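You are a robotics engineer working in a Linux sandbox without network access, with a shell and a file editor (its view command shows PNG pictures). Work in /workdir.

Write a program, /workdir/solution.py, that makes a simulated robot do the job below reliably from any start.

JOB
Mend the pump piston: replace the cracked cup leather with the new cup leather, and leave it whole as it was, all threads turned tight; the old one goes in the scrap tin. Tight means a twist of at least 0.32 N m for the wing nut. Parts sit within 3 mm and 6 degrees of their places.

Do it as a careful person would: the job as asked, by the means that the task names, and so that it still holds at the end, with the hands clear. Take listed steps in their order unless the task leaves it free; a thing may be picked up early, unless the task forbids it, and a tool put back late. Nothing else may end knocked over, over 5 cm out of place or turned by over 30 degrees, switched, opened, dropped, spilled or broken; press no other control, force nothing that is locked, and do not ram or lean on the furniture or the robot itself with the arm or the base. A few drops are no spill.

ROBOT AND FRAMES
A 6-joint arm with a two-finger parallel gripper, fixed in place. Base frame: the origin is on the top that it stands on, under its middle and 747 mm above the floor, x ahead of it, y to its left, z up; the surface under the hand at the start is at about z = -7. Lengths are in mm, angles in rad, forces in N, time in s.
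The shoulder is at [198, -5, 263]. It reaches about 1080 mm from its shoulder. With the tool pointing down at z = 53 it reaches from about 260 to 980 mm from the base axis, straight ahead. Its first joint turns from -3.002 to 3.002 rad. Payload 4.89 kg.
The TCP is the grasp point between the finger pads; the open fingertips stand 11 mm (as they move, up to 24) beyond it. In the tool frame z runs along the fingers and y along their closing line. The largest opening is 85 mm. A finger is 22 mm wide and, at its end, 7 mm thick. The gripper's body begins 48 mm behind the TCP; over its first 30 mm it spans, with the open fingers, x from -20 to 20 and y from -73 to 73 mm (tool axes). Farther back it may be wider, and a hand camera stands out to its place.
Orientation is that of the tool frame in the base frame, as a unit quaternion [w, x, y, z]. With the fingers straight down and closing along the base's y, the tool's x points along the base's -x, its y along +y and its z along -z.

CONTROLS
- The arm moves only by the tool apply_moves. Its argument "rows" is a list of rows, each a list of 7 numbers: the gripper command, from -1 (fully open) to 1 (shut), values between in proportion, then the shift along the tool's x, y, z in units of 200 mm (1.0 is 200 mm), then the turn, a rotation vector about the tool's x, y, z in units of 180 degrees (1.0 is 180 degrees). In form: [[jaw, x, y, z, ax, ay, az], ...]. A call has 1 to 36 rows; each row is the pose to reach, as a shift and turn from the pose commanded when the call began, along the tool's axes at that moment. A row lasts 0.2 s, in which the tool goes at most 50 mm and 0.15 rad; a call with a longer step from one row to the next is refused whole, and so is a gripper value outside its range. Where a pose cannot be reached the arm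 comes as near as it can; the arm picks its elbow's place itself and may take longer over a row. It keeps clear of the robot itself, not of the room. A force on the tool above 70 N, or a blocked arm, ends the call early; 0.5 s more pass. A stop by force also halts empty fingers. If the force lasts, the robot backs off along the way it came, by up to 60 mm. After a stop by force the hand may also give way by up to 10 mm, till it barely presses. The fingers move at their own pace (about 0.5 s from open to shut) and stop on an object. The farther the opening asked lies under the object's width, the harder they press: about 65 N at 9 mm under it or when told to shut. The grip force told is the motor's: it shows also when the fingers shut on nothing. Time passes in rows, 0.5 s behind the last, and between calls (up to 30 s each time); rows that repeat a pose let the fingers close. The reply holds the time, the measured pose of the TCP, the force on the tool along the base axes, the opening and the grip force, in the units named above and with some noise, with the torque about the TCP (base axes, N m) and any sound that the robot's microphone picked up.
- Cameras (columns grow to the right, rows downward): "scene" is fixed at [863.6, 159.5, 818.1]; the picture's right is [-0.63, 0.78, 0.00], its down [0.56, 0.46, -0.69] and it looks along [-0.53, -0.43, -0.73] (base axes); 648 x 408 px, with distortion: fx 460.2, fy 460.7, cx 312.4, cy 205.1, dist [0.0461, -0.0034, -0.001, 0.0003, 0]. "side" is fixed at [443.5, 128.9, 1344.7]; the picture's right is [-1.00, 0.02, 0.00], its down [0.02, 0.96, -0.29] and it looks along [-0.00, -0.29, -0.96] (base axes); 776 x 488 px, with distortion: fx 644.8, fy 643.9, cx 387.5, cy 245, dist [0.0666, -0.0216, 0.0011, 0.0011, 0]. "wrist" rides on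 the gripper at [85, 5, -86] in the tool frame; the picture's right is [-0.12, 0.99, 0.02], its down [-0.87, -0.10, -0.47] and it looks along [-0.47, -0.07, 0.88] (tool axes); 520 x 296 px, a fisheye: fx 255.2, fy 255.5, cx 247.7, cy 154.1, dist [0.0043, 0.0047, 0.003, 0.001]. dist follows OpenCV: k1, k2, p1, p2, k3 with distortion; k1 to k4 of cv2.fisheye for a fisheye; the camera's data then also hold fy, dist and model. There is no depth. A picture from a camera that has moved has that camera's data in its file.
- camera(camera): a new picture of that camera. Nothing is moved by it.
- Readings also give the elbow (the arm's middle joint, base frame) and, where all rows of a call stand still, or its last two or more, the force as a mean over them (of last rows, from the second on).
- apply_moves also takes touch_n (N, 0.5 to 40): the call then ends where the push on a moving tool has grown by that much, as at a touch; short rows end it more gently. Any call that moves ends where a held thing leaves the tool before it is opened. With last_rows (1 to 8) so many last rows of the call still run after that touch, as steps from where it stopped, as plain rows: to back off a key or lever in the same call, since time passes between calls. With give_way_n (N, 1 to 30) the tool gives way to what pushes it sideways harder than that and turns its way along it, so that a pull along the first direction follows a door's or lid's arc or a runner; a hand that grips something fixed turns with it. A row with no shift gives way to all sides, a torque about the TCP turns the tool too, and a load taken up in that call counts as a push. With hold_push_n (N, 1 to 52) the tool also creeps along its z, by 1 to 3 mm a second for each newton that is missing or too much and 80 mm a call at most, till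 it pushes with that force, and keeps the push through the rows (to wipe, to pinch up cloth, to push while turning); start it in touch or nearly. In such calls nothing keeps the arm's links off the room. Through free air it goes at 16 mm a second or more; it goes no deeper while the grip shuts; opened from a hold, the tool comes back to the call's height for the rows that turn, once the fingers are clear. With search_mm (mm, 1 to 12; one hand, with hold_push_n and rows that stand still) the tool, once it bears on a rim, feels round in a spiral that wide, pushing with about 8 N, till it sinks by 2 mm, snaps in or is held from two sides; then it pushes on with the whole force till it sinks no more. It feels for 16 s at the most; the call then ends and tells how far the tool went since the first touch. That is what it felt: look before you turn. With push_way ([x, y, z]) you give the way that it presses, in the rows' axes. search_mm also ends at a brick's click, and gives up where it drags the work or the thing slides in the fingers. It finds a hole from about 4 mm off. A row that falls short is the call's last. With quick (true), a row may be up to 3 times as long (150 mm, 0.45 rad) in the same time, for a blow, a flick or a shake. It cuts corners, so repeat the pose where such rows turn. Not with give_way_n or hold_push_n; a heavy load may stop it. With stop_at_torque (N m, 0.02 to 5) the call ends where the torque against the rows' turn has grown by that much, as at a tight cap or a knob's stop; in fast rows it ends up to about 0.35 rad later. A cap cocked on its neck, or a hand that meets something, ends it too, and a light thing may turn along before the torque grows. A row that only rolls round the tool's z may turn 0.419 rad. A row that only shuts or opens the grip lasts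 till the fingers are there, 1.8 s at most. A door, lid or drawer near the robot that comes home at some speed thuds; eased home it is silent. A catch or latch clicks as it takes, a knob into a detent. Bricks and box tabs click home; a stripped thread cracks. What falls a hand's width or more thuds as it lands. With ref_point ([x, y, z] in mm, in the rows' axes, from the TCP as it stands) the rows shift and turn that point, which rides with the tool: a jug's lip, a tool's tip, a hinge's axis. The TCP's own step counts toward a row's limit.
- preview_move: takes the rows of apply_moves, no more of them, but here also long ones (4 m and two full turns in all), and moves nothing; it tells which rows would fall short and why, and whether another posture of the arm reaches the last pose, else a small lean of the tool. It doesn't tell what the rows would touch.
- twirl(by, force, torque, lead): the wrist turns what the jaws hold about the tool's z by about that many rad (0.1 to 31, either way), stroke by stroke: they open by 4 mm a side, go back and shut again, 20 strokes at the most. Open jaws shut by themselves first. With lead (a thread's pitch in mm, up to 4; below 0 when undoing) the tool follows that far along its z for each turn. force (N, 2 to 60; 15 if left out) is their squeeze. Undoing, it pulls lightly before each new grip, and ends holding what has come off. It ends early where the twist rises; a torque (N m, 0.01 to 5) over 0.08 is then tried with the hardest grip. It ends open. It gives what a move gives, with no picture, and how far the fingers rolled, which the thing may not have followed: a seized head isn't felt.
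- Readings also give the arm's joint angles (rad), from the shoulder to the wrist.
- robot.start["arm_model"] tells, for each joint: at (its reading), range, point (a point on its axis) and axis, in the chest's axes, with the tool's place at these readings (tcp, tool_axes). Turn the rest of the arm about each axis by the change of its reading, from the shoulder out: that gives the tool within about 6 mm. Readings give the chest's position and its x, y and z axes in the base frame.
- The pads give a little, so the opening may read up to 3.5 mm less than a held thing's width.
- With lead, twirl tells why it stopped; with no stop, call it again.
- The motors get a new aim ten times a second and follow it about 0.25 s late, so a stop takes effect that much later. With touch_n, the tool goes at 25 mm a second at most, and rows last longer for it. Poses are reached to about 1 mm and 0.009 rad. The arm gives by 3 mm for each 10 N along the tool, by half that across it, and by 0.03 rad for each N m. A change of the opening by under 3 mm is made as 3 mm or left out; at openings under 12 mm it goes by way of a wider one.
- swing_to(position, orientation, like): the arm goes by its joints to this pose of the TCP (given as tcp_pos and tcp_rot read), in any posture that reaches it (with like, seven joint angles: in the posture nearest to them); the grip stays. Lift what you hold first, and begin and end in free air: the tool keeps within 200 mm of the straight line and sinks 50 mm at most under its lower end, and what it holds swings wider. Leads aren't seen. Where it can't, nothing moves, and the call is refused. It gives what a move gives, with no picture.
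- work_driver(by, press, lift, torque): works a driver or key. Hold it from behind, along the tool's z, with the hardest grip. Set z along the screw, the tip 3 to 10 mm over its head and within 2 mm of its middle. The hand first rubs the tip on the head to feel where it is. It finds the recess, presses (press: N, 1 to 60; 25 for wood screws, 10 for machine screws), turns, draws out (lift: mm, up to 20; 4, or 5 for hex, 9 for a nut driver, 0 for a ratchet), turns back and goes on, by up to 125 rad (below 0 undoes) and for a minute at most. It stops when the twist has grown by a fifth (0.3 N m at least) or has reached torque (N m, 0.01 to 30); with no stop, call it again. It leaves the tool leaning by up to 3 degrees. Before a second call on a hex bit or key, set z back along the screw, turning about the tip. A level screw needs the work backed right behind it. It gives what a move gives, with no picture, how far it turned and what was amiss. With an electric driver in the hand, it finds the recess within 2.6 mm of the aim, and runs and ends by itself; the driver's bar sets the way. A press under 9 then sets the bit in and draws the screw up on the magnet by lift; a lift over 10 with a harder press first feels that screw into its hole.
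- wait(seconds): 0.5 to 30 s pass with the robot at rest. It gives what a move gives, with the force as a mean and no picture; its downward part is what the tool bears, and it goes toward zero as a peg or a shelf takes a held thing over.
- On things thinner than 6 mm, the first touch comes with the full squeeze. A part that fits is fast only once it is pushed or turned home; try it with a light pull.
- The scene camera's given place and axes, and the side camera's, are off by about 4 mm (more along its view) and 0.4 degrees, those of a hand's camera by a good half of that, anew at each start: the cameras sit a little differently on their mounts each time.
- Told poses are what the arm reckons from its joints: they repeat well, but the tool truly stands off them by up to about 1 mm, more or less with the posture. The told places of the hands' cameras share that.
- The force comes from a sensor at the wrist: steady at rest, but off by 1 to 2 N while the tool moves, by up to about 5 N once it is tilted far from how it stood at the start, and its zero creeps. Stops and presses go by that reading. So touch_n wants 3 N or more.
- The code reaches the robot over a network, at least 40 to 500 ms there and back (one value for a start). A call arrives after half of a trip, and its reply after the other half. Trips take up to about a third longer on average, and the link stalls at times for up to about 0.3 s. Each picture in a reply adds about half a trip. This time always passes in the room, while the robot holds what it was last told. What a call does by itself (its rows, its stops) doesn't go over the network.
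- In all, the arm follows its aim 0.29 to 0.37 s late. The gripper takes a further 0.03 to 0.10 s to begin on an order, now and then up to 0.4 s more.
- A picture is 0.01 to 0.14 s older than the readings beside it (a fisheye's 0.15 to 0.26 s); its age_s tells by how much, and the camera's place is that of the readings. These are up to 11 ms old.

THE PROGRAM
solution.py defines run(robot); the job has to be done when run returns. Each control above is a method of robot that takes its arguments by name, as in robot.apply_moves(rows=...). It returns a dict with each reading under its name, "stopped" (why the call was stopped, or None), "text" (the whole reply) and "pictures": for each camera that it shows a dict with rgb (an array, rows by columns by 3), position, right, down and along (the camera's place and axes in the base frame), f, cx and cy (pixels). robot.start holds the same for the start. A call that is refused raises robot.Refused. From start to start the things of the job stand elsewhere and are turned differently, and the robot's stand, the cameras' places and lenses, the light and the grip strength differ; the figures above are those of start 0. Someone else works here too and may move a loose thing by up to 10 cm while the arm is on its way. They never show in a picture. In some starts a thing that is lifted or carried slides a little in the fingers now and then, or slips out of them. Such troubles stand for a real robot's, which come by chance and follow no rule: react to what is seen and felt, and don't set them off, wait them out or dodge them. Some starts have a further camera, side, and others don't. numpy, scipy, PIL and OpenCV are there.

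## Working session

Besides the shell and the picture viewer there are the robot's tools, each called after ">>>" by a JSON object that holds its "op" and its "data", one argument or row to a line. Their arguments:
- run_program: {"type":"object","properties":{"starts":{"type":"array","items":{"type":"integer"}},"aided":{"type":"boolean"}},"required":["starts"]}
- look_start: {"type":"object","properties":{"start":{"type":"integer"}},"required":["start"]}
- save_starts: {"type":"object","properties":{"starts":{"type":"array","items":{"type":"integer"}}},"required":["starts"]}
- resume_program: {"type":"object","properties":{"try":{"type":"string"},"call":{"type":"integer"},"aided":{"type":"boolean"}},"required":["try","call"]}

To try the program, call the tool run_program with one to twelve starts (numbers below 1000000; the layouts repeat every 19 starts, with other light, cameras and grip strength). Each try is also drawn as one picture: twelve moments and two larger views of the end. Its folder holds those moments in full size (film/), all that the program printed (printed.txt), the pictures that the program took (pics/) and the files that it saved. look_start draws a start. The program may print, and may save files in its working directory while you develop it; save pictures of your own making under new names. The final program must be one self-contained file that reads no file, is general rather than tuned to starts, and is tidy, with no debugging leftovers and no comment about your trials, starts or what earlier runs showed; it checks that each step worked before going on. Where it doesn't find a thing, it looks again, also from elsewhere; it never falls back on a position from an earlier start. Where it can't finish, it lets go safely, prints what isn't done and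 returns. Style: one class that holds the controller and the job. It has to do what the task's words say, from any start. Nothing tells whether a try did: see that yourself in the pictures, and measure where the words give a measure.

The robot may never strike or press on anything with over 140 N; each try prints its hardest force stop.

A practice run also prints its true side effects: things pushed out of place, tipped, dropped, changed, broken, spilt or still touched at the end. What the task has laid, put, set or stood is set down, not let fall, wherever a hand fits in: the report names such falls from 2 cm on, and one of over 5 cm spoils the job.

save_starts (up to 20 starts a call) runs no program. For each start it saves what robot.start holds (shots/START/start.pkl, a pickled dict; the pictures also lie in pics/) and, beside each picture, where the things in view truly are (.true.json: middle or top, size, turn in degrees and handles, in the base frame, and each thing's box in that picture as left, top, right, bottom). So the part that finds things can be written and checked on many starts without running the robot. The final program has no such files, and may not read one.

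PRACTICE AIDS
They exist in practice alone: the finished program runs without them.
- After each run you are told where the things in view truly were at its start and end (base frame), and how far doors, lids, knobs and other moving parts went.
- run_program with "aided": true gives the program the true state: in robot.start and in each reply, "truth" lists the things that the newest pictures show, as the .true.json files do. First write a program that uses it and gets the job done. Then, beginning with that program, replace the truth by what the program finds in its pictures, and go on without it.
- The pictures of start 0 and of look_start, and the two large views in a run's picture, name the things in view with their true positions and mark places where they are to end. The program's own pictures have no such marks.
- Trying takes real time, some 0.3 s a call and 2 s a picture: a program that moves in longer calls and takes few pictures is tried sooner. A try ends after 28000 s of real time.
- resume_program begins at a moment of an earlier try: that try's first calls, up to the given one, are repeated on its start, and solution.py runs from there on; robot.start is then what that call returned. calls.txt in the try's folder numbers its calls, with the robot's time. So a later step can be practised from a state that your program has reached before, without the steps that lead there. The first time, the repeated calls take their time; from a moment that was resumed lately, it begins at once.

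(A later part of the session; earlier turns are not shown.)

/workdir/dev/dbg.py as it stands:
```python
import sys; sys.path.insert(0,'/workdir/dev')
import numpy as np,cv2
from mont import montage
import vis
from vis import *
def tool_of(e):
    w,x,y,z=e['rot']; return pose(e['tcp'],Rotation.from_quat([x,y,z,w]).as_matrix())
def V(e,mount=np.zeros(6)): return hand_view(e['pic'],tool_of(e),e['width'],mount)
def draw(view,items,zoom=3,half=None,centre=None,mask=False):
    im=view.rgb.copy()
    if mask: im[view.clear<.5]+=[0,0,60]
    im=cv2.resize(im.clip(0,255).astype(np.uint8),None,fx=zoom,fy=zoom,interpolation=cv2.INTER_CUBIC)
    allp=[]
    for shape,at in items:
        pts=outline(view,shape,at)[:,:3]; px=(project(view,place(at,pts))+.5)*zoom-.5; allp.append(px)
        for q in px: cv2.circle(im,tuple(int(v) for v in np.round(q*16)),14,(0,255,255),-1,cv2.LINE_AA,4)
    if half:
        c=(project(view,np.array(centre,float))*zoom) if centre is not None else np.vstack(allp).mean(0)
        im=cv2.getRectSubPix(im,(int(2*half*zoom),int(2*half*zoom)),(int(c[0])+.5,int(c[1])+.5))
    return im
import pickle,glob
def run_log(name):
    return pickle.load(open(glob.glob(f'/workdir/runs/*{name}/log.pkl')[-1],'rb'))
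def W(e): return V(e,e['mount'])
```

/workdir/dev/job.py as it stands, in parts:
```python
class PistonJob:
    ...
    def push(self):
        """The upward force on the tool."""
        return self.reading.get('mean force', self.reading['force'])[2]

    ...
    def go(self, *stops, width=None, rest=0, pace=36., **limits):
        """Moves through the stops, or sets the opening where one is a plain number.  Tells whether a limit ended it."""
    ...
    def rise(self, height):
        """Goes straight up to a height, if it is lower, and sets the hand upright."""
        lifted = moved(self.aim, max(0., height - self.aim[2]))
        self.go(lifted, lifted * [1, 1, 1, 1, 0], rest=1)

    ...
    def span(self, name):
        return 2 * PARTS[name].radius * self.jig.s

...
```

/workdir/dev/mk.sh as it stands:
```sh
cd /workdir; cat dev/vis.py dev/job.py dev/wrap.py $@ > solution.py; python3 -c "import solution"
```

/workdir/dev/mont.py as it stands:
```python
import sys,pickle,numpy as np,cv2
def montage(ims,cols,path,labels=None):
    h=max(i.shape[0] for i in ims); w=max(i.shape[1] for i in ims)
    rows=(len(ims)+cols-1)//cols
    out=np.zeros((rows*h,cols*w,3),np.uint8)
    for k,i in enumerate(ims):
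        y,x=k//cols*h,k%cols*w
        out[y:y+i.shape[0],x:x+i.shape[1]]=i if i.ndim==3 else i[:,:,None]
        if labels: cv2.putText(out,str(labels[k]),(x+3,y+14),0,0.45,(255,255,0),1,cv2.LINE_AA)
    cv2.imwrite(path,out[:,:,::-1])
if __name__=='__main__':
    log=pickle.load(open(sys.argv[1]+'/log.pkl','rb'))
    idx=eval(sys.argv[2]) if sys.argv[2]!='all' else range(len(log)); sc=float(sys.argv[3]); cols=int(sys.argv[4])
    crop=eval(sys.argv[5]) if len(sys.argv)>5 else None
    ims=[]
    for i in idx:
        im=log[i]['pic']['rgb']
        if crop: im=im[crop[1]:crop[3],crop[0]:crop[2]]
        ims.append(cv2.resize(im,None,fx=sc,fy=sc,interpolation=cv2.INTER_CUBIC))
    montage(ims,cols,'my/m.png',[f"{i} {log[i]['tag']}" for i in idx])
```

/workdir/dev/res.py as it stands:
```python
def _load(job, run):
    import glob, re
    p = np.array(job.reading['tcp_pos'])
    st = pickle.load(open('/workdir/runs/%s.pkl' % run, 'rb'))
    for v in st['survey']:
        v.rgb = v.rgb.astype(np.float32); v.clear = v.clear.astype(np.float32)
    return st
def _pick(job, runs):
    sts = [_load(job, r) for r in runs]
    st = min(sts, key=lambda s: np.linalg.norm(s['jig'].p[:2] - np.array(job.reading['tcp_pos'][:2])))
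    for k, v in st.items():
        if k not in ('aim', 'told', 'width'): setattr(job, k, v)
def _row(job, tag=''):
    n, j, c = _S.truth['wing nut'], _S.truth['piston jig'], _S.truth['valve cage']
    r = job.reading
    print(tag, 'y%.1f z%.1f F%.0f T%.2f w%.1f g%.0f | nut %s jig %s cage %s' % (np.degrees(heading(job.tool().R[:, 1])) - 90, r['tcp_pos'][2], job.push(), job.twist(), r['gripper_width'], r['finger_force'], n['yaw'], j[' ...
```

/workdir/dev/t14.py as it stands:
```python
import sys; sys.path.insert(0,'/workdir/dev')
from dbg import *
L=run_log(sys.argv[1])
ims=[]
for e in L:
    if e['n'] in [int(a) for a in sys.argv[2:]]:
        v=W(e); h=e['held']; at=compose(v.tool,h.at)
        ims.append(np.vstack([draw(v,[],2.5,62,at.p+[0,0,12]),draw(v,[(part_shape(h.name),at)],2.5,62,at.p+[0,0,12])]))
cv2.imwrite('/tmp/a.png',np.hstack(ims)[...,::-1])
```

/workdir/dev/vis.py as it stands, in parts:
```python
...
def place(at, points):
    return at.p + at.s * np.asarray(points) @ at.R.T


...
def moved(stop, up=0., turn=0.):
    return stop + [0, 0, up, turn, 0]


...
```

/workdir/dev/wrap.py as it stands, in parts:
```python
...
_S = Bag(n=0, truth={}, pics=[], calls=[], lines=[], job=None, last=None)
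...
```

>>> {"op": "run_program", "data": {
  "starts": [79,83,85,86,87,88],
  "aided": true
}}

```text
start 79: the program ran to its end; ended at 615 s after 312 calls; force stops 0; side effects: none; picture: runs/027_start79/film.png
truly, at the start (base frame, mm): piston jig middle [230.0, -489.0, 77.0], turned -165.0 degrees; piston plate middle [230.0, -489.0, 81.0], turned -165.0 degrees; cup leather middle [267.0, -243.0, 17.0], turned -55.0 degrees; brass spreader middle [230.0, -489.0, 102.0], turned -165.0 degrees; valve cage middle [230.0, -489.0, 130.0], turned -165.0 degrees; wing nut middle [230.0, -489.0, 157.0], turned -165.0 degrees; cracked cup leather middle [230.0, -489.0, 93.0], turned -165.0 degrees; scrap tin top [223.0, -736.0, 3.0], turned -118.0 degrees
truly, at the end (base frame, mm): piston jig middle [229.0, -488.0, 77.0], turned -165.0 degrees; piston plate middle [228.0, -487.0, 81.0], turned -165.0 degrees; cup leather middle [228.0, -487.0, 93.0], turned -56.0 degrees; brass spreader middle [229.0, -487.0, 102.0], turned -166.0 degrees; valve cage middle [230.0, -488.0, 129.0], turned -135.0 degrees; wing nut middle [229.0, -488.0, 157.0], turned 83.0 degrees; cracked cup leather middle [226.0, -738.0, 11.0], turned -51.0 degrees; scrap tin top [223.0, -737.0, 3.0], turned -118.0 degrees; spares board middle [253.0, -277.0, 4.0], turned -67.0 degrees; scrap tin middle [223.0, -737.0, 15.0], turned -118.0 degrees; pump piston leaflet middle [539.0, -717.0, 130.0], turned -103.0 degrees

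start 83: the program ran to its end; ended at 303 s after 146 calls; force stops 0; side effects: pp spreader is still touched; picture: runs/027_start83/film.png
truly, at the start (base frame, mm): piston jig middle [460.0, -273.0, 69.0], turned -172.0 degrees; piston plate middle [460.0, -273.0, 72.0], turned -172.0 degrees; cup leather middle [713.0, -268.0, 8.0], turned 96.0 degrees; brass spreader middle [460.0, -273.0, 93.0], turned -172.0 degrees; valve cage middle [460.0, -273.0, 119.0], turned -172.0 degrees; wing nut middle [460.0, -273.0, 145.0], turned -172.0 degrees; cracked cup leather middle [460.0, -273.0, 85.0], turned -172.0 degrees; scrap tin top [208.0, -341.0, 0.0], turned 180.0 degrees
truly, at the end (base frame, mm): piston jig middle [459.0, -273.0, 69.0], turned -172.0 degrees; piston plate middle [459.0, -273.0, 72.0], turned -173.0 degrees; cup leather middle [713.0, -268.0, 8.0], turned 96.0 degrees; brass spreader middle [302.0, -216.0, 174.0], turned 126.0 degrees; valve cage middle [616.0, -193.0, 9.0], turned -142.0 degrees; wing nut middle [355.0, -132.0, 8.0], turned -76.0 degrees; cracked cup leather middle [303.0, -216.0, 163.0], turned 126.0 degrees; scrap tin top [208.0, -341.0, 0.0], turned 180.0 degrees; scrap tin middle [208.0, -341.0, 11.0], turned 180.0 degrees; pump piston leaflet middle [207.0, -538.0, 119.0], turned 171.0 degrees; spares board middle [672.0, -358.0, 0.0], turned -159.0 degrees
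Stopped: row 1 steps farther than a row can; nothing moved. Not done: take the spreader off; put the old leather in the scrap tin; put the new leather on; put the spreader on; put the valve cage on; put the wing nut on; tighten the wing nut.

start 85: the program ran to its end; ended at 288 s after 128 calls; force stops 0; side effects: none; picture: runs/027_start85/film.png
truly, at the start (base frame, mm): piston jig middle [500.0, -218.0, 68.0], turned 117.0 degrees; piston plate middle [500.0, -218.0, 71.0], turned 117.0 degrees; cup leather middle [691.0, -174.0, 1.0], turned -41.0 degrees; brass spreader middle [500.0, -218.0, 91.0], turned 117.0 degrees; valve cage middle [500.0, -218.0, 117.0], turned 117.0 degrees; wing nut middle [500.0, -218.0, 144.0], turned 117.0 degrees; cracked cup leather middle [500.0, -218.0, 83.0], turned 117.0 degrees; scrap tin top [289.0, -224.0, -3.0], turned -178.0 degrees; pump piston leaflet middle [280.0, -455.0, 131.0], turned -178.0 degrees; scrap tin middle [289.0, -224.0, 8.0], turned -178.0 degrees
truly, at the end (base frame, mm): piston jig middle [500.0, -218.0, 68.0], turned 118.0 degrees; piston plate middle [500.0, -218.0, 71.0], turned 118.0 degrees; cup leather middle [356.0, -84.0, 1.0], turned -63.0 degrees; brass spreader middle [500.0, -218.0, 91.0], turned 118.0 degrees; valve cage middle [500.0, -218.0, 118.0], turned 118.0 degrees; wing nut middle [447.0, -24.0, 2.0], turned 45.0 degrees; cracked cup leather middle [500.0, -218.0, 83.0], turned 118.0 degrees; scrap tin top [289.0, -224.0, -3.0], turned -178.0 degrees; scrap tin middle [289.0, -224.0, 8.0], turned -178.0 degrees; pump piston leaflet middle [280.0, -455.0, 131.0], turned -178.0 degrees; spares board middle [678.0, -259.0, -2.0], turned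 166.0 degrees
Stopped: row 1 steps farther than a row can; nothing moved. Not done: take the wing nut off; take the valve cage off; take the spreader off; put the old leather in the scrap tin; put the new leather on; put the spreader on; put the valve cage on; put the wing nut on; tighten the wing nut.

start 86: the program ran to its end; ended at 811 s after 416 calls; force stops 0; side effects: none; picture: runs/027_start86/film.png
truly, at the start (base frame, mm): piston jig middle [167.0, -489.0, 75.0], turned -27.0 degrees; piston plate middle [167.0, -489.0, 78.0], turned -27.0 degrees; cup leather middle [310.0, -220.0, 5.0], turned 157.0 degrees; brass spreader middle [167.0, -489.0, 100.0], turned -27.0 degrees; valve cage middle [167.0, -489.0, 127.0], turned -27.0 degrees; wing nut middle [167.0, -489.0, 155.0], turned -27.0 degrees; cracked cup leather middle [167.0, -489.0, 91.0], turned -27.0 degrees; scrap tin top [237.0, -748.0, 2.0], turned -74.0 degrees; frog game leaflet middle [578.0, -171.0, 121.0], turned -85.0 degrees; spares board middle [198.0, -206.0, 2.0], turned 97.0 degrees
truly, at the end (base frame, mm): piston jig middle [166.0, -488.0, 75.0], turned -27.0 degrees; piston plate middle [166.0, -487.0, 78.0], turned -27.0 degrees; cup leather middle [166.0, -488.0, 91.0], turned 157.0 degrees; brass spreader middle [166.0, -487.0, 100.0], turned -53.0 degrees; valve cage middle [167.0, -487.0, 127.0], turned -29.0 degrees; wing nut middle [166.0, -488.0, 154.0], turned 97.0 degrees; cracked cup leather middle [236.0, -746.0, 9.0], turned 54.0 degrees; scrap tin top [237.0, -750.0, 2.0], turned -74.0 degrees; scrap tin middle [237.0, -750.0, 13.0], turned -74.0 degrees; spares board middle [198.0, -206.0, 2.0], turned 97.0 degrees

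start 87: the program ran to its end; ended at 485 s after 251 calls; force stops 0; side effects: none; picture: runs/027_start87/film.png
truly, at the start (base frame, mm): piston jig middle [412.0, -277.0, 67.0], turned -45.0 degrees; piston plate middle [412.0, -277.0, 71.0], turned -45.0 degrees; cup leather middle [366.0, -107.0, -1.0], turned 86.0 degrees; brass spreader middle [412.0, -277.0, 91.0], turned -45.0 degrees; valve cage middle [412.0, -277.0, 118.0], turned -45.0 degrees; wing nut middle [412.0, -277.0, 145.0], turned -45.0 degrees; cracked cup leather middle [412.0, -277.0, 83.0], turned -45.0 degrees; scrap tin top [618.0, -407.0, -4.0], turned -42.0 degrees; scrap tin middle [618.0, -407.0, 7.0], turned -42.0 degrees; spares board middle [267.0, -87.0, -4.0], turned -44.0 degrees
truly, at the end (base frame, mm): piston jig middle [412.0, -277.0, 67.0], turned -45.0 degrees; piston plate middle [413.0, -277.0, 71.0], turned -45.0 degrees; cup leather middle [430.0, -92.0, -1.0], turned 82.0 degrees; brass spreader middle [322.0, -427.0, 4.0], turned -75.0 degrees; valve cage middle [238.0, -282.0, 6.0], turned -44.0 degrees; wing nut middle [423.0, -452.0, 4.0], turned -80.0 degrees; cracked cup leather middle [617.0, -410.0, 3.0], turned -61.0 degrees; scrap tin top [618.0, -407.0, -4.0], turned -42.0 degrees; spares board middle [267.0, -87.0, -4.0], turned -44.0 degrees; frog game leaflet middle [480.0, 214.0, 123.0], turned -41.0 degrees
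Stopped: the new leather is not in the fingers. Not done: put the new leather on; put the spreader on; put the valve cage on; put the wing nut on; tighten the wing nut.

start 88: the program ran to its end; ended at 783 s after 356 calls; force stops 0; side effects: none; picture: runs/027_start88/film.png
truly, at the start (base frame, mm): piston jig middle [253.0, -448.0, 78.0], turned -59.0 degrees; piston plate middle [253.0, -448.0, 82.0], turned -59.0 degrees; cup leather middle [319.0, -198.0, 16.0], turned 150.0 degrees; brass spreader middle [253.0, -448.0, 103.0], turned -59.0 degrees; valve cage middle [253.0, -448.0, 131.0], turned -59.0 degrees; wing nut middle [253.0, -448.0, 159.0], turned -59.0 degrees; cracked cup leather middle [253.0, -448.0, 95.0], turned -59.0 degrees; scrap tin top [262.0, -684.0, 4.0], turned -85.0 degrees; frog game leaflet middle [619.0, -223.0, 129.0], turned -97.0 degrees; spares board middle [300.0, -212.0, 4.0], turned -103.0 degrees
truly, at the end (base frame, mm): piston jig middle [253.0, -447.0, 78.0], turned -59.0 degrees; piston plate middle [253.0, -447.0, 82.0], turned -59.0 degrees; cup leather middle [253.0, -448.0, 94.0], turned 151.0 degrees; brass spreader middle [254.0, -447.0, 103.0], turned -59.0 degrees; valve cage middle [254.0, -447.0, 131.0], turned -67.0 degrees; wing nut middle [253.0, -447.0, 159.0], turned -133.0 degrees; cracked cup leather middle [265.0, -685.0, 12.0], turned 82.0 degrees; scrap tin top [262.0, -684.0, 4.0], turned -85.0 degrees; scrap tin middle [262.0, -684.0, 15.0], turned -85.0 degrees; spares board middle [300.0, -212.0, 4.0], turned -103.0 degrees; pump piston leaflet middle [504.0, -718.0, 129.0], turned -84.0 degrees
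```

```bash
cd /workdir && cat > dev/tr.sh <<'E'
# usage: tr.sh run from to [all]
awk -v a=$2 -v b=$3 -v all=$4 '{n=$1; sub("#","",n); if (n+0>=a && n+0<=b && (all!="" || $0 ~ /^#/)) print}' /workdir/runs/*$1/trace.txt | sed -e 's/; the commanded pose is now[a-z ]*//' -e 's/stopped in row \([0-9]*\): the force on the tool changed by/touch\1/' -e 's/ s0\.9[0-9]*//' -e 's/ s1\.0[0-9]*//' | cut -c1-${W:-150}
E
for s in 79 83 85 86 87 88; do echo "== $s"; grep -E "TROUBLE|SLID" runs/027_start$s/trace.txt | sed -e 's/; the commanded pose is now[a-z ]*//' | cut -c1-130 | uniq | head -7; done; sh dev/tr.sh 027_start83 90 146
```

```text
== 79
== 83
#107 SLID 0.78 0.90
#115 SLID 0.69 0.78
#121 TROUBLE there is no free place for the spreader spreader | spreader [471 -447] z34 y-174 t15
#123 TROUBLE the arm fell short spreader | spreader [384 -36] z99 y-173 t1
#126 SLID 0.70 0.81
#137 TROUBLE the arm fell short spreader | spreader [302 -216] z161 y126 t2
#137 TROUBLE row 1 steps farther than a row can; nothing moved spreader | spreader [302 -216] z161 y126 t2
== 85
#72 TROUBLE stopped in row 18: the held thing left the tool| wing nut [447 -24] z-12 y45 t120
#118 TROUBLE the arm fell short wing nut | wing nut [447 -24] z-12 y45 t120
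#118 TROUBLE row 1 steps farther than a row can; nothing moved wing nut | wing nut [447 -24] z-12 y45 t120
#118 TROUBLE row 1 steps farther than a row can; nothing moved None
== 86
#103 TROUBLE stopped in row 2: the held thing left the tool| spreader [167 -488] z87 y-27 t0
#137 SLID 0.37 0.52
#141 TROUBLE the leather met something over the tin old leather | old leather [231 -750] z46 y-36 t0
#158 TROUBLE there is no free place for the old leather old leather | old leather [290 -612] z40 y-6 t4
#162 TROUBLE stopped in row 2: the held thing left the tool| old leather [356 -307] z-3 y24 t0
#265 TROUBLE the wing nut is not in the fingers wing nut | wing nut [170 -601] z-3 y55 t0
== 87
#40 TROUBLE the wing nut does not come loose wing nut | wing nut [412 -277] z132 y0 t0
#165 TROUBLE the new leather is not in the fingers new leather | new leather [430 -92] z-8 y82 t0
#187 TROUBLE the new leather is not in the fingers new leather | new leather [430 -92] z-8 y82 t0
#202 TROUBLE the new leather is not in the fingers new leather | new leather [430 -92] z-8 y82 t0
#217 TROUBLE the new leather is not in the fingers new leather | new leather [430 -92] z-8 y82 t0
#232 TROUBLE the new leather is not in the fingers new leather | new leather [430 -92] z-8 y82 t0
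#247 TROUBLE the new leather is not in the fingers new leather | new leather [430 -92] z-8 y82 t0
== 88
#118 SLID 0.34 0.58
#172 TROUBLE stopped in row 3: the held thing left the tool| valve cage [111 -643] z-1 y-63 t0
#205 TROUBLE the wing nut is not in the fingers wing nut | wing nut [178 -518] z-1 y34 t0
#92 held valve cage <[-0.12 -0.08 31.1] y64.7 t179.9> 0.78 [-0.25 -0.08 -0.11] | valve cage [615 -193] z41 y-142 t0
#93 set down valve cage True -0.45 22.1 0.00 | valve cage [616 -193] z-4 y-142 t0
#95 STEP 4 take the spreader off
#99 see jig spreader True <[459.2 -272.7 -4.94] y7.1 t0.0 sc0.57> 0.57 265.3 157.5 [0.08 0.00 0.00] | spreader [459 -273] z81 y-172 t0 | piston jig [4
#104 closed spreader <[0.05 0.00 37.9] y-175.4 t179.7> | spreader [459 -273] z81 y-172 t0
#107 SLID 0.78 0.90
#107 held spreader <[9.36 -0.08 30.0] y-175.4 t172.3> 0.90 [9.31 -0.08 -7.91] | spreader [449 -97] z41 y-172 t0
#108 set down spreader True 12.5 20.6 -0.13 | spreader [458 -96] z0 y-172 t4
#111 held spreader <[9.92 0.17 29.5] y-175.3 t170.2> 0.78 [0.56 0.25 -0.49] | spreader [557 -121] z33 y-173 t3
#112 set down spreader True 11.7 20.0 -0.17 | spreader [557 -122] z0 y-173 t2
#115 SLID 0.69 0.78
#115 held spreader <[12.4 0.07 27.7] y-175.2 t165.0> 0.78 [2.51 -0.10 -1.77] | spreader [577 -411] z33 y-173 t2
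#116 set down spreader True 12.1 18.4 -0.26 | spreader [580 -411] z-1 y-173 t4
#119 held spreader <[12.7 0.12 27.6] y-175.2 t163.5> 0.76 [0.32 0.05 -0.12] | spreader [479 -446] z32 y-173 t4
#120 set down spreader True 11.5 18.2 -0.29 | spreader [479 -446] z-1 y-173 t1
#121 TROUBLE there is no free place for the spreader spreader | spreader [471 -447] z34 y-174 t15
#123 TROUBLE the arm fell short spreader | spreader [384 -36] z99 y-173 t1
#126 SLID 0.70 0.81
#126 held spreader <[15.8 0.31 25.6] y-174.9 t158.5> 0.81 [3.04 0.19 -2.04] | spreader [524 -26] z33 y-173 t2
#127 set down spreader True 12.5 16.9 -0.38 | spreader [528 -26] z-1 y-174 t4
#130 held spreader <[15.9 0.18 25.1] y-174.9 t157.0> 0.79 [0.10 -0.13 -0.43] | spreader [652 -91] z32 y-174 t4
#131 set down spreader True 12.1 16.5 -0.40 | spreader [652 -91] z-1 y-174 t4
#134 held spreader <[16.4 0.28 24.8] y-174.8 t155.7> 0.80 [0.51 0.10 -0.30] | spreader [483 -553] z32 y126 t3
#135 set down spreader True 11.0 16.4 -0.42 | spreader [483 -552] z-1 y126 t2
#137 TROUBLE the arm fell short spreader | spreader [302 -216] z161 y126 t2
#137 TROUBLE row 1 steps farther than a row can; nothing moved spreader | spreader [302 -216] z161 y126 t2
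#137 TROUBLE row 1 steps farther than a row can; nothing moved spreader | spreader [302 -216] z161 y126 t2
#137 TROUBLE row 1 steps farther than a row can; nothing moved spreader | spreader [302 -216] z161 y126 t2
#137 TROUBLE row 1 steps farther than a row can; nothing moved None
#137 TROUBLE row 1 steps farther than a row can; nothing moved None
#137 TROUBLE row 1 steps farther than a row can; nothing moved None
#137 TROUBLE row 1 steps farther than a row can; nothing moved None
#137 TROUBLE row 1 steps farther than a row can; nothing moved None
#137 TROUBLE row 1 steps farther than a row can; nothing moved None
```

```bash
cd /workdir && sh dev/tr.sh 027_start83 18 30 | cut -c1-140; sh dev/tr.sh 027_start83 102 106 1; W=330 sh dev/tr.sh 027_start83 137 137 1 | head -1;  W=330 sh dev/tr.sh 027_start83 123 123 1 | head -1; echo; sh dev/tr.sh 027_start85 72 118 | head -20;  W=330 sh dev/tr.sh 027_start85 118 118 1 | head -1; echo; sh dev/tr.sh 027_start87 26 40 1; sh dev/tr.sh 027_start87 135 187; python3 dev/t14.py 027_start83 107 111
```

```text
#18 measured <[460.1 -272.9 0.28] y7.5 t0.0 sc0.56> [-5.56 0.01 0.00 -0.00 0.00 0.00] 0.49 | piston jig [460 -273] z-4 y-172 t0
#18 tin <[206.1 -342.9 22.3] y0.0 t0.0 sc0.69> | scrap tin [208 -341] z-4 y180 t0
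#18 STEP 1 loosen the wing nut
#22 see jig wing nut True <[460.0 -272.9 0.28] y6.8 t0.0 sc0.50> 0.62 404.1 242.1 [-0.13 -0.02 0.00] | wing nut [460 -273] z133 y-172 t0 | p
#27 felt True -5.23 | piston jig [460 -273] z-4 y-172 t0 | wing nut [460 -273] z133 y-172 t0
   102 t220 travel r5 p[459.2 -272.5 130.0] y11.7 j-1.09 F[0.40 -0.50 -0.20] T[0.07 0.05 0.03] w61.2 g0  
   103 t222 grip r2 p[459.1 -272.8 118.2] y11.7 j-1.09 F[0.60 -0.50 0.50] T[0.08 0.10 0.02] w61.2 g0  
   104 t224 close r3 p[459.1 -272.7 118.1] y11.7 j-1.09 F[0.10 0.11 -0.01] T[0.01 0.02 0.04] w43.2 g47  
#104 closed spreader <[0.05 0.00 37.9] y-175.4 t179.7> | spreader [459 -273] z81 y-172 t0
   105 t228 clear_rod r3 p[458.8 -272.0 194.1] y11.7 j-1.09 F[0.70 -0.40 -3.60] T[0.06 0.11 -0.02] w43.2 g47  
   106 t231 travel r11 p[449.8 -97.3 78.6] y11.7 j-0.79 F[-0.40 -0.90 -3.30] T[0.12 -0.05 0.03] w43.2 g47  
   137 t301 travel r25 p[297.5 -211.5 198.6] y-48.2 j-0.44 F[2.40 -0.40 -2.80] T[0.10 0.34 -0.10] w43.2 g46  out of reach, approached as far as the arm can: row 21 (row 21: the arm would meet the robot's body; short by 32.0 mm and 0.035 rad)
   123 t267 travel r25 p[379.0 -36.8 136.3] y11.5 j-0.92 F[0.40 -0.70 -2.80] T[0.11 0.12 0.04] w43.2 g46  out of reach, approached as far as the arm can: row 23 (row 23: the arm would meet the robot's body; short by 33.0 mm and 0.0 rad)

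#72 TROUBLE stopped in row 18: the held thing left the tool| wing nut [447 -24] z-12 y45 t120
#79 see jig wing nut False <[500.6 -217.9 -5.98] y117.8 t0.0 sc0.62> 0.13 274.9 347.9 [0.07 0.16 0.00] | wing nut [447 -24] z-12 y45 t120 | piston jig
#83 see jig wing nut False <[500.7 -217.9 -5.98] y117.6 t0.0 sc0.61> 0.12 268.3 345.8 [0.12 0.03 0.00] | wing nut [447 -24] z-12 y45 t120 | piston jig
#87 see part wing nut <[491.0 -32.9 14.5] y176.4 t91.1 sc0.24> False | wing nut [447 -24] z-12 y45 t120
#100 see part wing nut <[710.6 -158.8 11.4] y-46.6 t119.3 sc0.43> False | wing nut [447 -24] z-12 y45 t120
#100 grip wing nut [693.9 -174.0 22.8 0.76 -0.50] 1.58 0.00 | wing nut [447 -24] z-12 y45 t120
#103 closed wing nut <[-14.4 0.00 21.9] y-88.7 t89.5> | wing nut [447 -24] z-12 y45 t120
#106 held wing nut <[-14.6 0.03 21.9] y-88.6 t89.5> 0.11 [-0.21 0.03 -0.02] | wing nut [447 -24] z-12 y45 t120
#107 set down wing nut True 5.67 4.66 1.30 | wing nut [447 -24] z-12 y45 t120
#113 see part wing nut <[379.6 -94.9 2.35] y-114.0 t84.0 sc0.45> False | wing nut [447 -24] z-12 y45 t120
#117 see part wing nut <[376.9 -76.9 16.4] y-66.3 t118.5 sc0.50> False | wing nut [447 -24] z-12 y45 t120
#117 grip wing nut [356.1 -85.2 27.4 0.41 -0.50] 1.57 0.00 | wing nut [447 -24] z-12 y45 t120
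#118 TROUBLE the arm fell short wing nut | wing nut [447 -24] z-12 y45 t120
#118 TROUBLE row 1 steps farther than a row can; nothing moved wing nut | wing nut [447 -24] z-12 y45 t120
#118 TROUBLE row 1 steps farther than a row can; nothing moved wing nut | wing nut [447 -24] z-12 y45 t120
#118 TROUBLE row 1 steps farther than a row can; nothing moved wing nut | wing nut [447 -24] z-12 y45 t120
#118 TROUBLE row 1 steps farther than a row can; nothing moved wing nut | wing nut [447 -24] z-12 y45 t120
#118 TROUBLE row 1 steps farther than a row can; nothing moved None
#118 TROUBLE row 1 steps farther than a row can; nothing moved None
#118 TROUBLE row 1 steps farther than a row can; nothing moved None
   118 t286 travel r12 p[349.2 -88.0 88.8] y23.7 j-1.33 F[0.30 -0.10 0.00] T[0.01 0.03 0.02] w62.4 g0  out of reach, approached as far as the arm can: row 7 (row 7: the arm would meet the robot's body; short by 0.0 mm and 0.07 rad)

   26 t46 bear_on_nut r2 p[413.2 -277.9 169.9] y-46.2 j-0.16 F[-0.16 0.05 0.56] T[0.00 -0.03 0.02] w13.1 g0  
#26 felt True -1.23 | piston jig [412 -277] z-8 y-45 t0 | wing nut [412 -277] z132 y-45 t0
   27 t47 bear_on_nut r3 p[413.1 -278.1 170.1] y-46.1 j-0.17 F[-0.79 -0.59 0.70] T[0.01 0.00 0.09] w5.6 g33  
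   28 t50 bear_on_nut r8 p[412.9 -277.8 169.9] y-45.9 j-0.17 F[-0.88 -1.80 51.8] T[0.14 0.14 0.14] w5.6 g32  
   29 t51 loosen r5 p[412.9 -277.8 169.9] y-42.6 j-0.23 F[-0.36 -1.72 52.2] T[0.24 0.18 -0.56] w5.9 g32  
   30 t53 loosen r5 p[412.9 -277.7 169.9] y-37.1 j-0.32 F[-0.98 -1.96 52.5] T[0.21 0.07 -0.05] w5.9 g33  
   31 t55 loosen r5 p[412.9 -277.6 169.9] y-32.5 j-0.40 F[-0.83 -2.17 52.0] T[0.24 0.14 -0.04] w5.9 g33  
   32 t56 loosen r5 p[412.9 -277.6 169.9] y-27.8 j-0.48 F[-0.96 -2.16 52.5] T[0.28 0.15 -0.05] w5.9 g32  
   33 t58 loosen r5 p[412.9 -277.5 169.9] y-23.4 j-0.56 F[-1.16 -2.00 52.4] T[0.26 0.08 -0.03] w5.9 g32  
   34 t60 loosen r5 p[412.9 -277.5 169.9] y-18.6 j-0.64 F[-0.99 -2.61 52.3] T[0.30 0.14 -0.04] w5.9 g32  
   35 t62 loosen r5 p[412.9 -277.5 169.9] y-14.3 j-0.72 F[-1.25 -2.17 52.3] T[0.24 0.12 -0.05] w5.9 g32  
   36 t63 loosen r5 p[412.9 -277.4 169.9] y-9.6 j-0.80 F[-1.96 -1.55 54.8] T[0.19 0.12 -0.05] w5.9 g32  
   37 t65 loosen r5 p[412.9 -277.4 170.0] y-5.0 j-0.89 F[-1.48 1.48 55.4] T[0.26 -0.11 -0.04] w5.9 g33  
   38 t67 loosen r5 p[412.9 -277.4 170.0] y-0.6 j-0.96 F[-2.32 1.87 55.9] T[0.19 -0.12 -0.04] w5.9 g33  
   39 t70 leave_nut r8 p[413.1 -277.5 170.1] y-0.1 j-0.97 F[0.10 0.00 1.40] T[0.02 0.01 0.01] w14.0 g0  
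   40 t71 rise r3 p[412.9 -277.6 197.9] y-0.1 j-0.97 F[0.34 0.07 0.07] T[0.03 0.05 -0.01] w14.0 g0  
#40 TROUBLE the wing nut does not come loose wing nut | wing nut [412 -277] z132 y0 t0
#136 held spreader <[-1.20 -0.13 37.7] y51.6 t179.7> 0.65 [-0.92 -0.13 0.14] | spreader [323 -427] z37 y-75 t0
#137 set down spreader True -0.08 28.8 0.00 | spreader [322 -427] z-8 y-75 t0
#139 STEP 5 put the old leather in the scrap tin
#143 see jig old leather True <[412.3 -276.8 -8.36] y134.8 t0.0 sc0.37> 0.37 120.0 87.0 [-0.07 0.50 0.00] | old leather [413 -277] z75 y-45 t0 | pisto
#148 closed old leather <[0.22 0.00 27.3] y180.0 t179.8> | old leather [412 -277] z75 y-45 t0
#151 held old leather <[0.11 0.02 27.1] y-180.0 t179.4> 0.65 [-0.11 0.02 -0.20] | old leather [618 -411] z272 y-61 t0
#151 tin <[616.5 -409.3 13.6] y140.0 t0.0 sc0.80> | scrap tin [618 -407] z-8 y-42 t0
#153 held old leather <[-0.45 -0.21 27.4] y-180.0 t179.4> 0.62 [-0.57 -0.23 0.37] | old leather [616 -409] z42 y-61 t0
#154 set down old leather True -1.58 18.7 0.00 | old leather [617 -410] z-4 y-61 t0
#158 tin <[618.5 -407.3 13.6] y140.0 t0.0 sc0.81> | scrap tin [618 -407] z-8 y-42 t0
#158 STEP 6 put the new leather on
#162 see part new leather <[366.5 -107.1 -8.23] y-0.0 t0.4 sc0.81> False | new leather [366 -107] z-8 y86 t0
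#162 grip new leather [366.5 -107.1 17.7 0.09 0.00] 0.00 0.00 | new leather [366 -107] z-8 y86 t0
#165 closed new leather <[0.29 0.00 25.4] y180.0 t179.9> | new leather [430 -92] z-8 y82 t0
#165 TROUBLE the new leather is not in the fingers new leather | new leather [430 -92] z-8 y82 t0
#172 see jig new leather False <[412.7 -277.4 -8.36] y134.1 t0.0 sc0.59> 0.43 168.1 241.1 [0.40 -0.61 0.00] | new leather [430 -92] z-8 y82 t0 | pisto
#176 see part new leather <[331.8 -100.6 21.1] y45.7 t90.6 sc0.59> False | new leather [430 -92] z-8 y82 t0
#180 see part new leather <[311.0 -117.1 21.7] y45.6 t81.5 sc0.63> False | new leather [430 -92] z-8 y82 t0
#184 see part new leather <[307.0 -121.1 24.2] y45.5 t81.9 sc0.69> False | new leather [430 -92] z-8 y82 t0
#184 grip new leather [313.6 -127.6 36.8 -0.78 0.50] -0.93 0.00 | new leather [430 -92] z-8 y82 t0
#187 closed new leather <[3.07 0.00 15.6] y180.0 t126.7> | new leather [430 -92] z-8 y82 t0
#187 TROUBLE the new leather is not in the fingers new leather | new leather [430 -92] z-8 y82 t0
```

View /tmp/a.png

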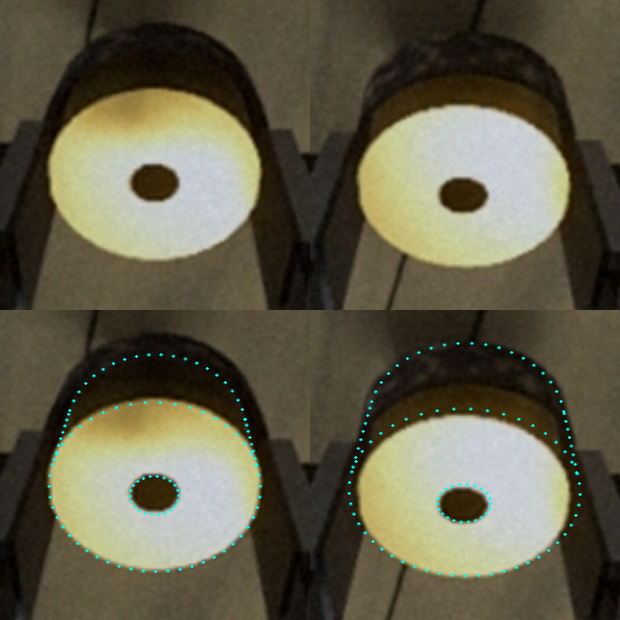

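```bash
cd /workdir && python3 - <<'E'
import sys; sys.path.insert(0,'/workdir/dev')
from dbg import *
L=run_log('027_start83')
for e in L:
    if e['n'] in (99,107,111,134):
        print(e['n'],e['tcp'],e['jig'].s,[(n[:6],e['truth'][n]['centre'],e['truth'][n]['foot_top_z'],e['truth'][n]['size'],e['truth'][n]['tilt']) for n in ('brass spreader','cracked cup leather')])
E
for r in runs/019_* runs/020_* runs/027_*; do grep -B1 -A1 'closed spreader' $r/trace.txt | head -3 | sed -e 's/.* p\[[^ ]* [^ ]* \([^]]*\)\] .*F\[[^ ]* [^ ]* \([^]]*\)\] .* \(w[^ ]* g[0-9]*\).*/z\1 F\2 \3/' -e 's/.* \(s0[.0-9]*\)>.* \(z[0-9]*\) y.*/\1 \2/' | tr '\n' ';'; echo $r; done; ls runs/027_start83/film
```

```text
99 [459.0, -272.3, 197.5] 0.9203882242481197 [('brass ', [459.0, -273.0, 93.0], [81.0, 105.0], [44.0, 44.0, 24.0], 0), ('cracke', [459.0, -273.0, 85.0], [77.0, 92.0], [52.0, 52.0, 15.0], 0)]
107 [449.8, -97.3, 78.6] 0.9203882242481197 [('brass ', [449.0, -97.0, 53.0], [41.0, 65.0], [44.0, 44.0, 24.0], 0), ('cracke', [449.0, -97.0, 45.0], [37.0, 52.0], [52.0, 52.0, 15.0], 0)]
111 [554.9, -121.8, 71.7] 0.9203882242481197 [('brass ', [557.0, -121.0, 46.0], [33.0, 60.0], [44.0, 44.0, 24.0], 3), ('cracke', [558.0, -121.0, 33.0], [20.0, 47.0], [52.0, 52.0, 15.0], 10)]
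134 [478.0, -547.3, 69.7] 0.9203882242481197 [('brass ', [483.0, -553.0, 46.0], [32.0, 59.0], [44.0, 44.0, 24.0], 3), ('cracke', [484.0, -553.0, 33.0], [20.0, 46.0], [52.0, 52.0, 15.0], 9)]
z124.1 F1.11 w46.0 g80;s0.980 z87;z197.9 F-2.80 w46.0 g80;runs/019_start78
z126.9 F0.94 w45.5 g35;s0.979 z89;z200.7 F-3.70 w45.5 g35;runs/019_start79
z115.5 F0.69 w42.8 g83;s0.918 z77;z185.9 F-3.20 w42.8 g82;runs/019_start80
z118.9 F1.69 w45.3 g75;s0.950 z81;z191.0 F-2.50 w45.3 g76;runs/019_start81
z120.8 F0.89 w44.0 g44;s0.961 z83;z193.1 F-3.50 w44.0 g44;runs/019_start82
runs/019_start83
z116.6 F1.19 w43.9 g68;s0.932 z79;z187.8 F-3.60 w43.9 g68;runs/019_start84
z117.4 F0.97 w43.6 g42;s0.918 z79;z187.0 F-3.70 w43.6 g41;runs/019_start85
z123.7 F0.52 w45.6 g81;s0.977 z87;z197.9 F-2.90 w45.6 g81;runs/019_start86
z116.8 F1.16 w43.9 g30;s0.950 z79;z188.3 F-3.40 w43.9 g30;runs/019_start87
z125.8 F1.07 w45.8 g54;s0.996 z91;z201.0 F-4.50 w45.8 g52;runs/019_start88
z120.1 F0.08 w46.0 g50;s0.984 z83;z194.1 F-3.10 w46.0 g49;runs/019_start92
z123.5 F1.02 w46.0 g80;s0.982 z87;z197.7 F-2.90 w46.0 g80;runs/020_start78
z126.4 F0.26 w45.5 g34;s0.980 z89;z200.3 F-3.90 w45.5 g36;runs/020_start79
z118.8 F0.97 w44.7 g75;s0.950 z81;z191.6 F-2.80 w44.7 g75;runs/020_start81
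z117.2 F0.95 w43.2 g39;s0.923 z79;z187.3 F-2.40 w43.2 g39;runs/020_start85
z127.0 F0.37 w45.5 g35;s0.981 z89;z206.8 F-3.70 w45.5 g35;runs/027_start79
z118.1 F-0.01 w43.2 g47;s0.920 z81;z194.1 F-3.60 w43.2 g47;runs/027_start83
runs/027_start85
z124.1 F1.45 w45.6 g80;s0.976 z87;z152.5 F-0.10 w36.4 g0;runs/027_start86
z117.0 F0.65 w43.9 g30;s0.949 z79;z195.0 F-3.50 w43.9 g30;runs/027_start87
z126.7 F1.07 w45.8 g54;s0.996 z91;z208.0 F-4.20 w45.8 g54;runs/027_start88
00_0s.png
01_21s.png
02_45s.png
03_62s.png
04_81s.png
05_100s.png
06_127s.png
07_153s.png
08_182s.png
09_217s.png
10_262s.png
11_303s.png
```

```bash
cd /workdir && cat > dev/x3.py <<'E'
def _dev(job):
    _pick(job, ['027_start83/state_95'])
    def show(tag):
        r = job.reading
        print(tag, r['tcp_pos'], 'w', r['gripper_width'], r['finger_force'], 'F %.1f' % job.push(), [(_S.truth[n]['centre'], _S.truth[n]['tilt'], _S.truth[n]['size']) for n in ('brass spreader', 'cracked cup leather')])
    base = job.aim
    job.width = 61.
    for up in (0, 0, 3):
        job.go(moved(base, up), rest=1)
        job.go(job.span('spreader') - 10, rest=2); show('closed')
        for dz in (4, 15, 40):
            job.go(moved(base, up + dz), touch_n=11, rest=2); show('up')
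        job.robot.camera(camera='wrist')
        job.go(moved(base, up), touch_n=6, rest=1)
        job.go(61., rest=2)
    job.rise(220)
E
sh dev/mk.sh dev/res.py dev/x3.py
```

```text
(no output)
```

>>> {"op": "resume_program", "data": {
  "try": "runs/027_start83",
  "call": 103,
  "aided": true
}}

```text
start 83: the program ran to its end; ended at 262 s after 25 calls; force stops 0; side effects: none; picture: runs/028_start83/film.png
truly, at the start (base frame, mm): piston jig middle [460.0, -273.0, 69.0], turned -172.0 degrees; piston plate middle [460.0, -273.0, 72.0], turned -172.0 degrees; cup leather middle [713.0, -268.0, 8.0], turned 96.0 degrees; brass spreader middle [460.0, -273.0, 93.0], turned -172.0 degrees; valve cage middle [460.0, -273.0, 119.0], turned -172.0 degrees; wing nut middle [460.0, -273.0, 145.0], turned -172.0 degrees; cracked cup leather middle [460.0, -273.0, 85.0], turned -172.0 degrees; scrap tin top [208.0, -341.0, 0.0], turned 180.0 degrees
truly, at the end (base frame, mm): piston jig middle [459.0, -273.0, 69.0], turned -172.0 degrees; piston plate middle [458.0, -272.0, 72.0], turned -172.0 degrees; cup leather middle [713.0, -268.0, 8.0], turned 96.0 degrees; brass spreader middle [459.0, -273.0, 93.0], turned -172.0 degrees; valve cage middle [616.0, -193.0, 9.0], turned -142.0 degrees; wing nut middle [355.0, -132.0, 8.0], turned -76.0 degrees; cracked cup leather middle [459.0, -273.0, 85.0], turned -172.0 degrees; scrap tin top [208.0, -341.0, 0.0], turned 180.0 degrees; spares board middle [672.0, -358.0, 0.0], turned -159.0 degrees; scrap tin middle [208.0, -341.0, 11.0], turned 180.0 degrees; pump piston leaflet middle [207.0, -538.0, 119.0], turned 171.0 degrees
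closed [459.3, -272.5, 118.2] w 43.2 47.3 F 0.1 [([459.0, -273.0, 93.0], 0, [44.0, 44.0, 24.0]), ([459.0, -273.0, 84.0], 0, [52.0, 52.0, 15.0])]
up [459.3, -272.4, 120.5] w 43.2 47.1 F -4.9 [([459.0, -273.0, 95.0], 0, [44.0, 44.0, 24.0]), ([459.0, -273.0, 87.0], 0, [52.0, 52.0, 15.0])]
up [459.2, -272.2, 133.6] w 43.2 46.9 F -3.8 [([459.0, -273.0, 108.0], 0, [44.0, 44.0, 24.0]), ([459.0, -273.0, 100.0], 0, [52.0, 52.0, 15.0])]
up [459.1, -272.4, 158.1] w 43.2 47.1 F -3.7 [([459.0, -273.0, 133.0], 0, [44.0, 44.0, 24.0]), ([459.0, -273.0, 124.0], 0, [52.0, 52.0, 15.0])]
closed [458.9, -272.0, 118.3] w 43.2 47.8 F 0.3 [([459.0, -272.0, 93.0], 0, [44.0, 44.0, 24.0]), ([459.0, -272.0, 84.0], 0, [52.0, 52.0, 15.0])]
up [459.1, -272.2, 121.0] w 43.2 47.3 F -2.9 [([459.0, -272.0, 96.0], 0, [44.0, 44.0, 24.0]), ([459.0, -272.0, 87.0], 0, [52.0, 52.0, 15.0])]
up [459.1, -272.2, 133.2] w 43.2 47.9 F -3.5 [([459.0, -272.0, 108.0], 0, [44.0, 44.0, 24.0]), ([459.0, -272.0, 100.0], 0, [52.0, 52.0, 15.0])]
up [459.0, -272.2, 158.1] w 43.2 47.8 F -3.1 [([459.0, -272.0, 133.0], 0, [44.0, 44.0, 24.0]), ([459.0, -272.0, 124.0], 0, [52.0, 52.0, 15.0])]
closed [458.9, -272.2, 120.9] w 43.2 47.2 F -0.3 [([459.0, -272.0, 93.0], 0, [44.0, 44.0, 24.0]), ([459.0, -272.0, 84.0], 0, [52.0, 52.0, 15.0])]
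up [458.9, -272.2, 124.0] w 43.2 47.3 F -3.4 [([459.0, -272.0, 96.0], 0, [44.0, 44.0, 24.0]), ([459.0, -272.0, 87.0], 0, [52.0, 52.0, 15.0])]
up [458.9, -272.1, 135.5] w 43.2 47.0 F -3.0 [([458.0, -272.0, 107.0], 0, [44.0, 44.0, 24.0]), ([458.0, -272.0, 99.0], 0, [52.0, 52.0, 15.0])]
up [459.0, -272.3, 161.2] w 43.2 47.8 F -3.2 [([459.0, -273.0, 133.0], 0, [44.0, 44.0, 24.0]), ([459.0, -273.0, 125.0], 0, [52.0, 52.0, 15.0])]
```

```bash
cd /workdir && cat > dev/x3.py <<'E'
def _dev(job):
    _pick(job, ['027_start83/state_95'])
    def show(tag):
        r = job.reading
        print(tag, r['tcp_pos'][2], 'w', r['gripper_width'], r['finger_force'], 'F %.1f' % job.push(), [(_S.truth[n]['centre'][2], _S.truth[n]['yaw']) for n in ('brass spreader', 'cracked cup leather')])
    base = job.aim
    job.width = 61.
    job.robot.camera(camera='wrist')
    for up, sq, turn, twist in ((6.5, 10, 0, 0), (3, 1.5, 0, 0), (3, 10, .8, 0), (3, 10, 0, .8)):
        print(up, sq, turn, twist)
        job.go(moved(base, up, turn), rest=1)
        job.go(job.span('spreader') - sq, rest=2); show('closed')
        job.robot.camera(camera='wrist')
        job.go(moved(base, up, turn + twist), rest=1); show('twisted')
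        job.go(moved(base, up + 25, turn + twist), touch_n=11, rest=2); show('up')
        job.robot.camera(camera='wrist')
        job.go(moved(base, up, turn + twist), touch_n=6, rest=1)
        job.go(61., rest=2)
    job.rise(220)
E
sh dev/mk.sh dev/res.py dev/x3.py
```

```text
(no output)
```

>>> {"op": "resume_program", "data": {
  "try": "runs/027_start83",
  "call": 103,
  "aided": true
}}

```text
start 83: the program ran to its end; ended at 268 s after 34 calls; force stops 0; side effects: none; picture: runs/029_start83/film.png
truly, at the start (base frame, mm): piston jig middle [460.0, -273.0, 69.0], turned -172.0 degrees; piston plate middle [460.0, -273.0, 72.0], turned -172.0 degrees; cup leather middle [713.0, -268.0, 8.0], turned 96.0 degrees; brass spreader middle [460.0, -273.0, 93.0], turned -172.0 degrees; valve cage middle [460.0, -273.0, 119.0], turned -172.0 degrees; wing nut middle [460.0, -273.0, 145.0], turned -172.0 degrees; cracked cup leather middle [460.0, -273.0, 85.0], turned -172.0 degrees; scrap tin top [208.0, -341.0, 0.0], turned 180.0 degrees
truly, at the end (base frame, mm): piston jig middle [459.0, -273.0, 69.0], turned -172.0 degrees; piston plate middle [459.0, -273.0, 72.0], turned -127.0 degrees; cup leather middle [713.0, -268.0, 8.0], turned 96.0 degrees; brass spreader middle [459.0, -273.0, 93.0], turned -127.0 degrees; valve cage middle [616.0, -193.0, 9.0], turned -142.0 degrees; wing nut middle [355.0, -132.0, 8.0], turned -76.0 degrees; cracked cup leather middle [459.0, -273.0, 85.0], turned -127.0 degrees; scrap tin top [208.0, -341.0, 0.0], turned 180.0 degrees; spares board middle [672.0, -358.0, 0.0], turned -159.0 degrees; scrap tin middle [208.0, -341.0, 11.0], turned 180.0 degrees; pump piston leaflet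 middle [207.0, -538.0, 119.0], turned 171.0 degrees
6.5 10 0 0
closed 127.6 w 33.1 1.1 F 6.4 [(93.0, -172.0), (84.0, -172.0)]
twisted 127.6 w 33.1 0.8 F 8.1 [(93.0, -172.0), (84.0, -172.0)]
up 149.9 w 33.1 0.1 F -0.4 [(93.0, -172.0), (85.0, -172.0)]
3 1.5 0 0
closed 121.6 w 43.6 19.2 F 0.5 [(93.0, -172.0), (84.0, -172.0)]
twisted 121.6 w 43.6 19.0 F 0.3 [(93.0, -172.0), (84.0, -172.0)]
up 146.6 w 43.2 18.9 F -3.4 [(118.0, -172.0), (109.0, -172.0)]
3 10 0.8 0
closed 121.2 w 42.8 44.1 F 0.5 [(93.0, -172.0), (84.0, -172.0)]
twisted 121.2 w 42.8 44.0 F 0.2 [(93.0, -172.0), (84.0, -172.0)]
up 146.8 w 42.8 44.0 F -3.7 [(118.0, -172.0), (85.0, -172.0)]
3 10 0 0.8
closed 121.5 w 43.2 44.7 F 0.2 [(93.0, -172.0), (84.0, -172.0)]
twisted 121.5 w 43.2 45.1 F -0.1 [(93.0, -127.0), (84.0, -127.0)]
up 146.0 w 43.2 45.3 F -3.6 [(117.0, -127.0), (109.0, -127.0)]
```

```bash
cd /workdir && python3 - <<'E'
import sys; sys.path.insert(0,'/workdir/dev')
from dbg import *
L=run_log('029_start83')
ims=[draw(W(e),[],2.5,62,place(tool_of(e),[0,0,30])) for e in L[:5]]
cv2.imwrite('/tmp/a.png',np.hstack(ims)[...,::-1])
E
```

```text
(no output)
```

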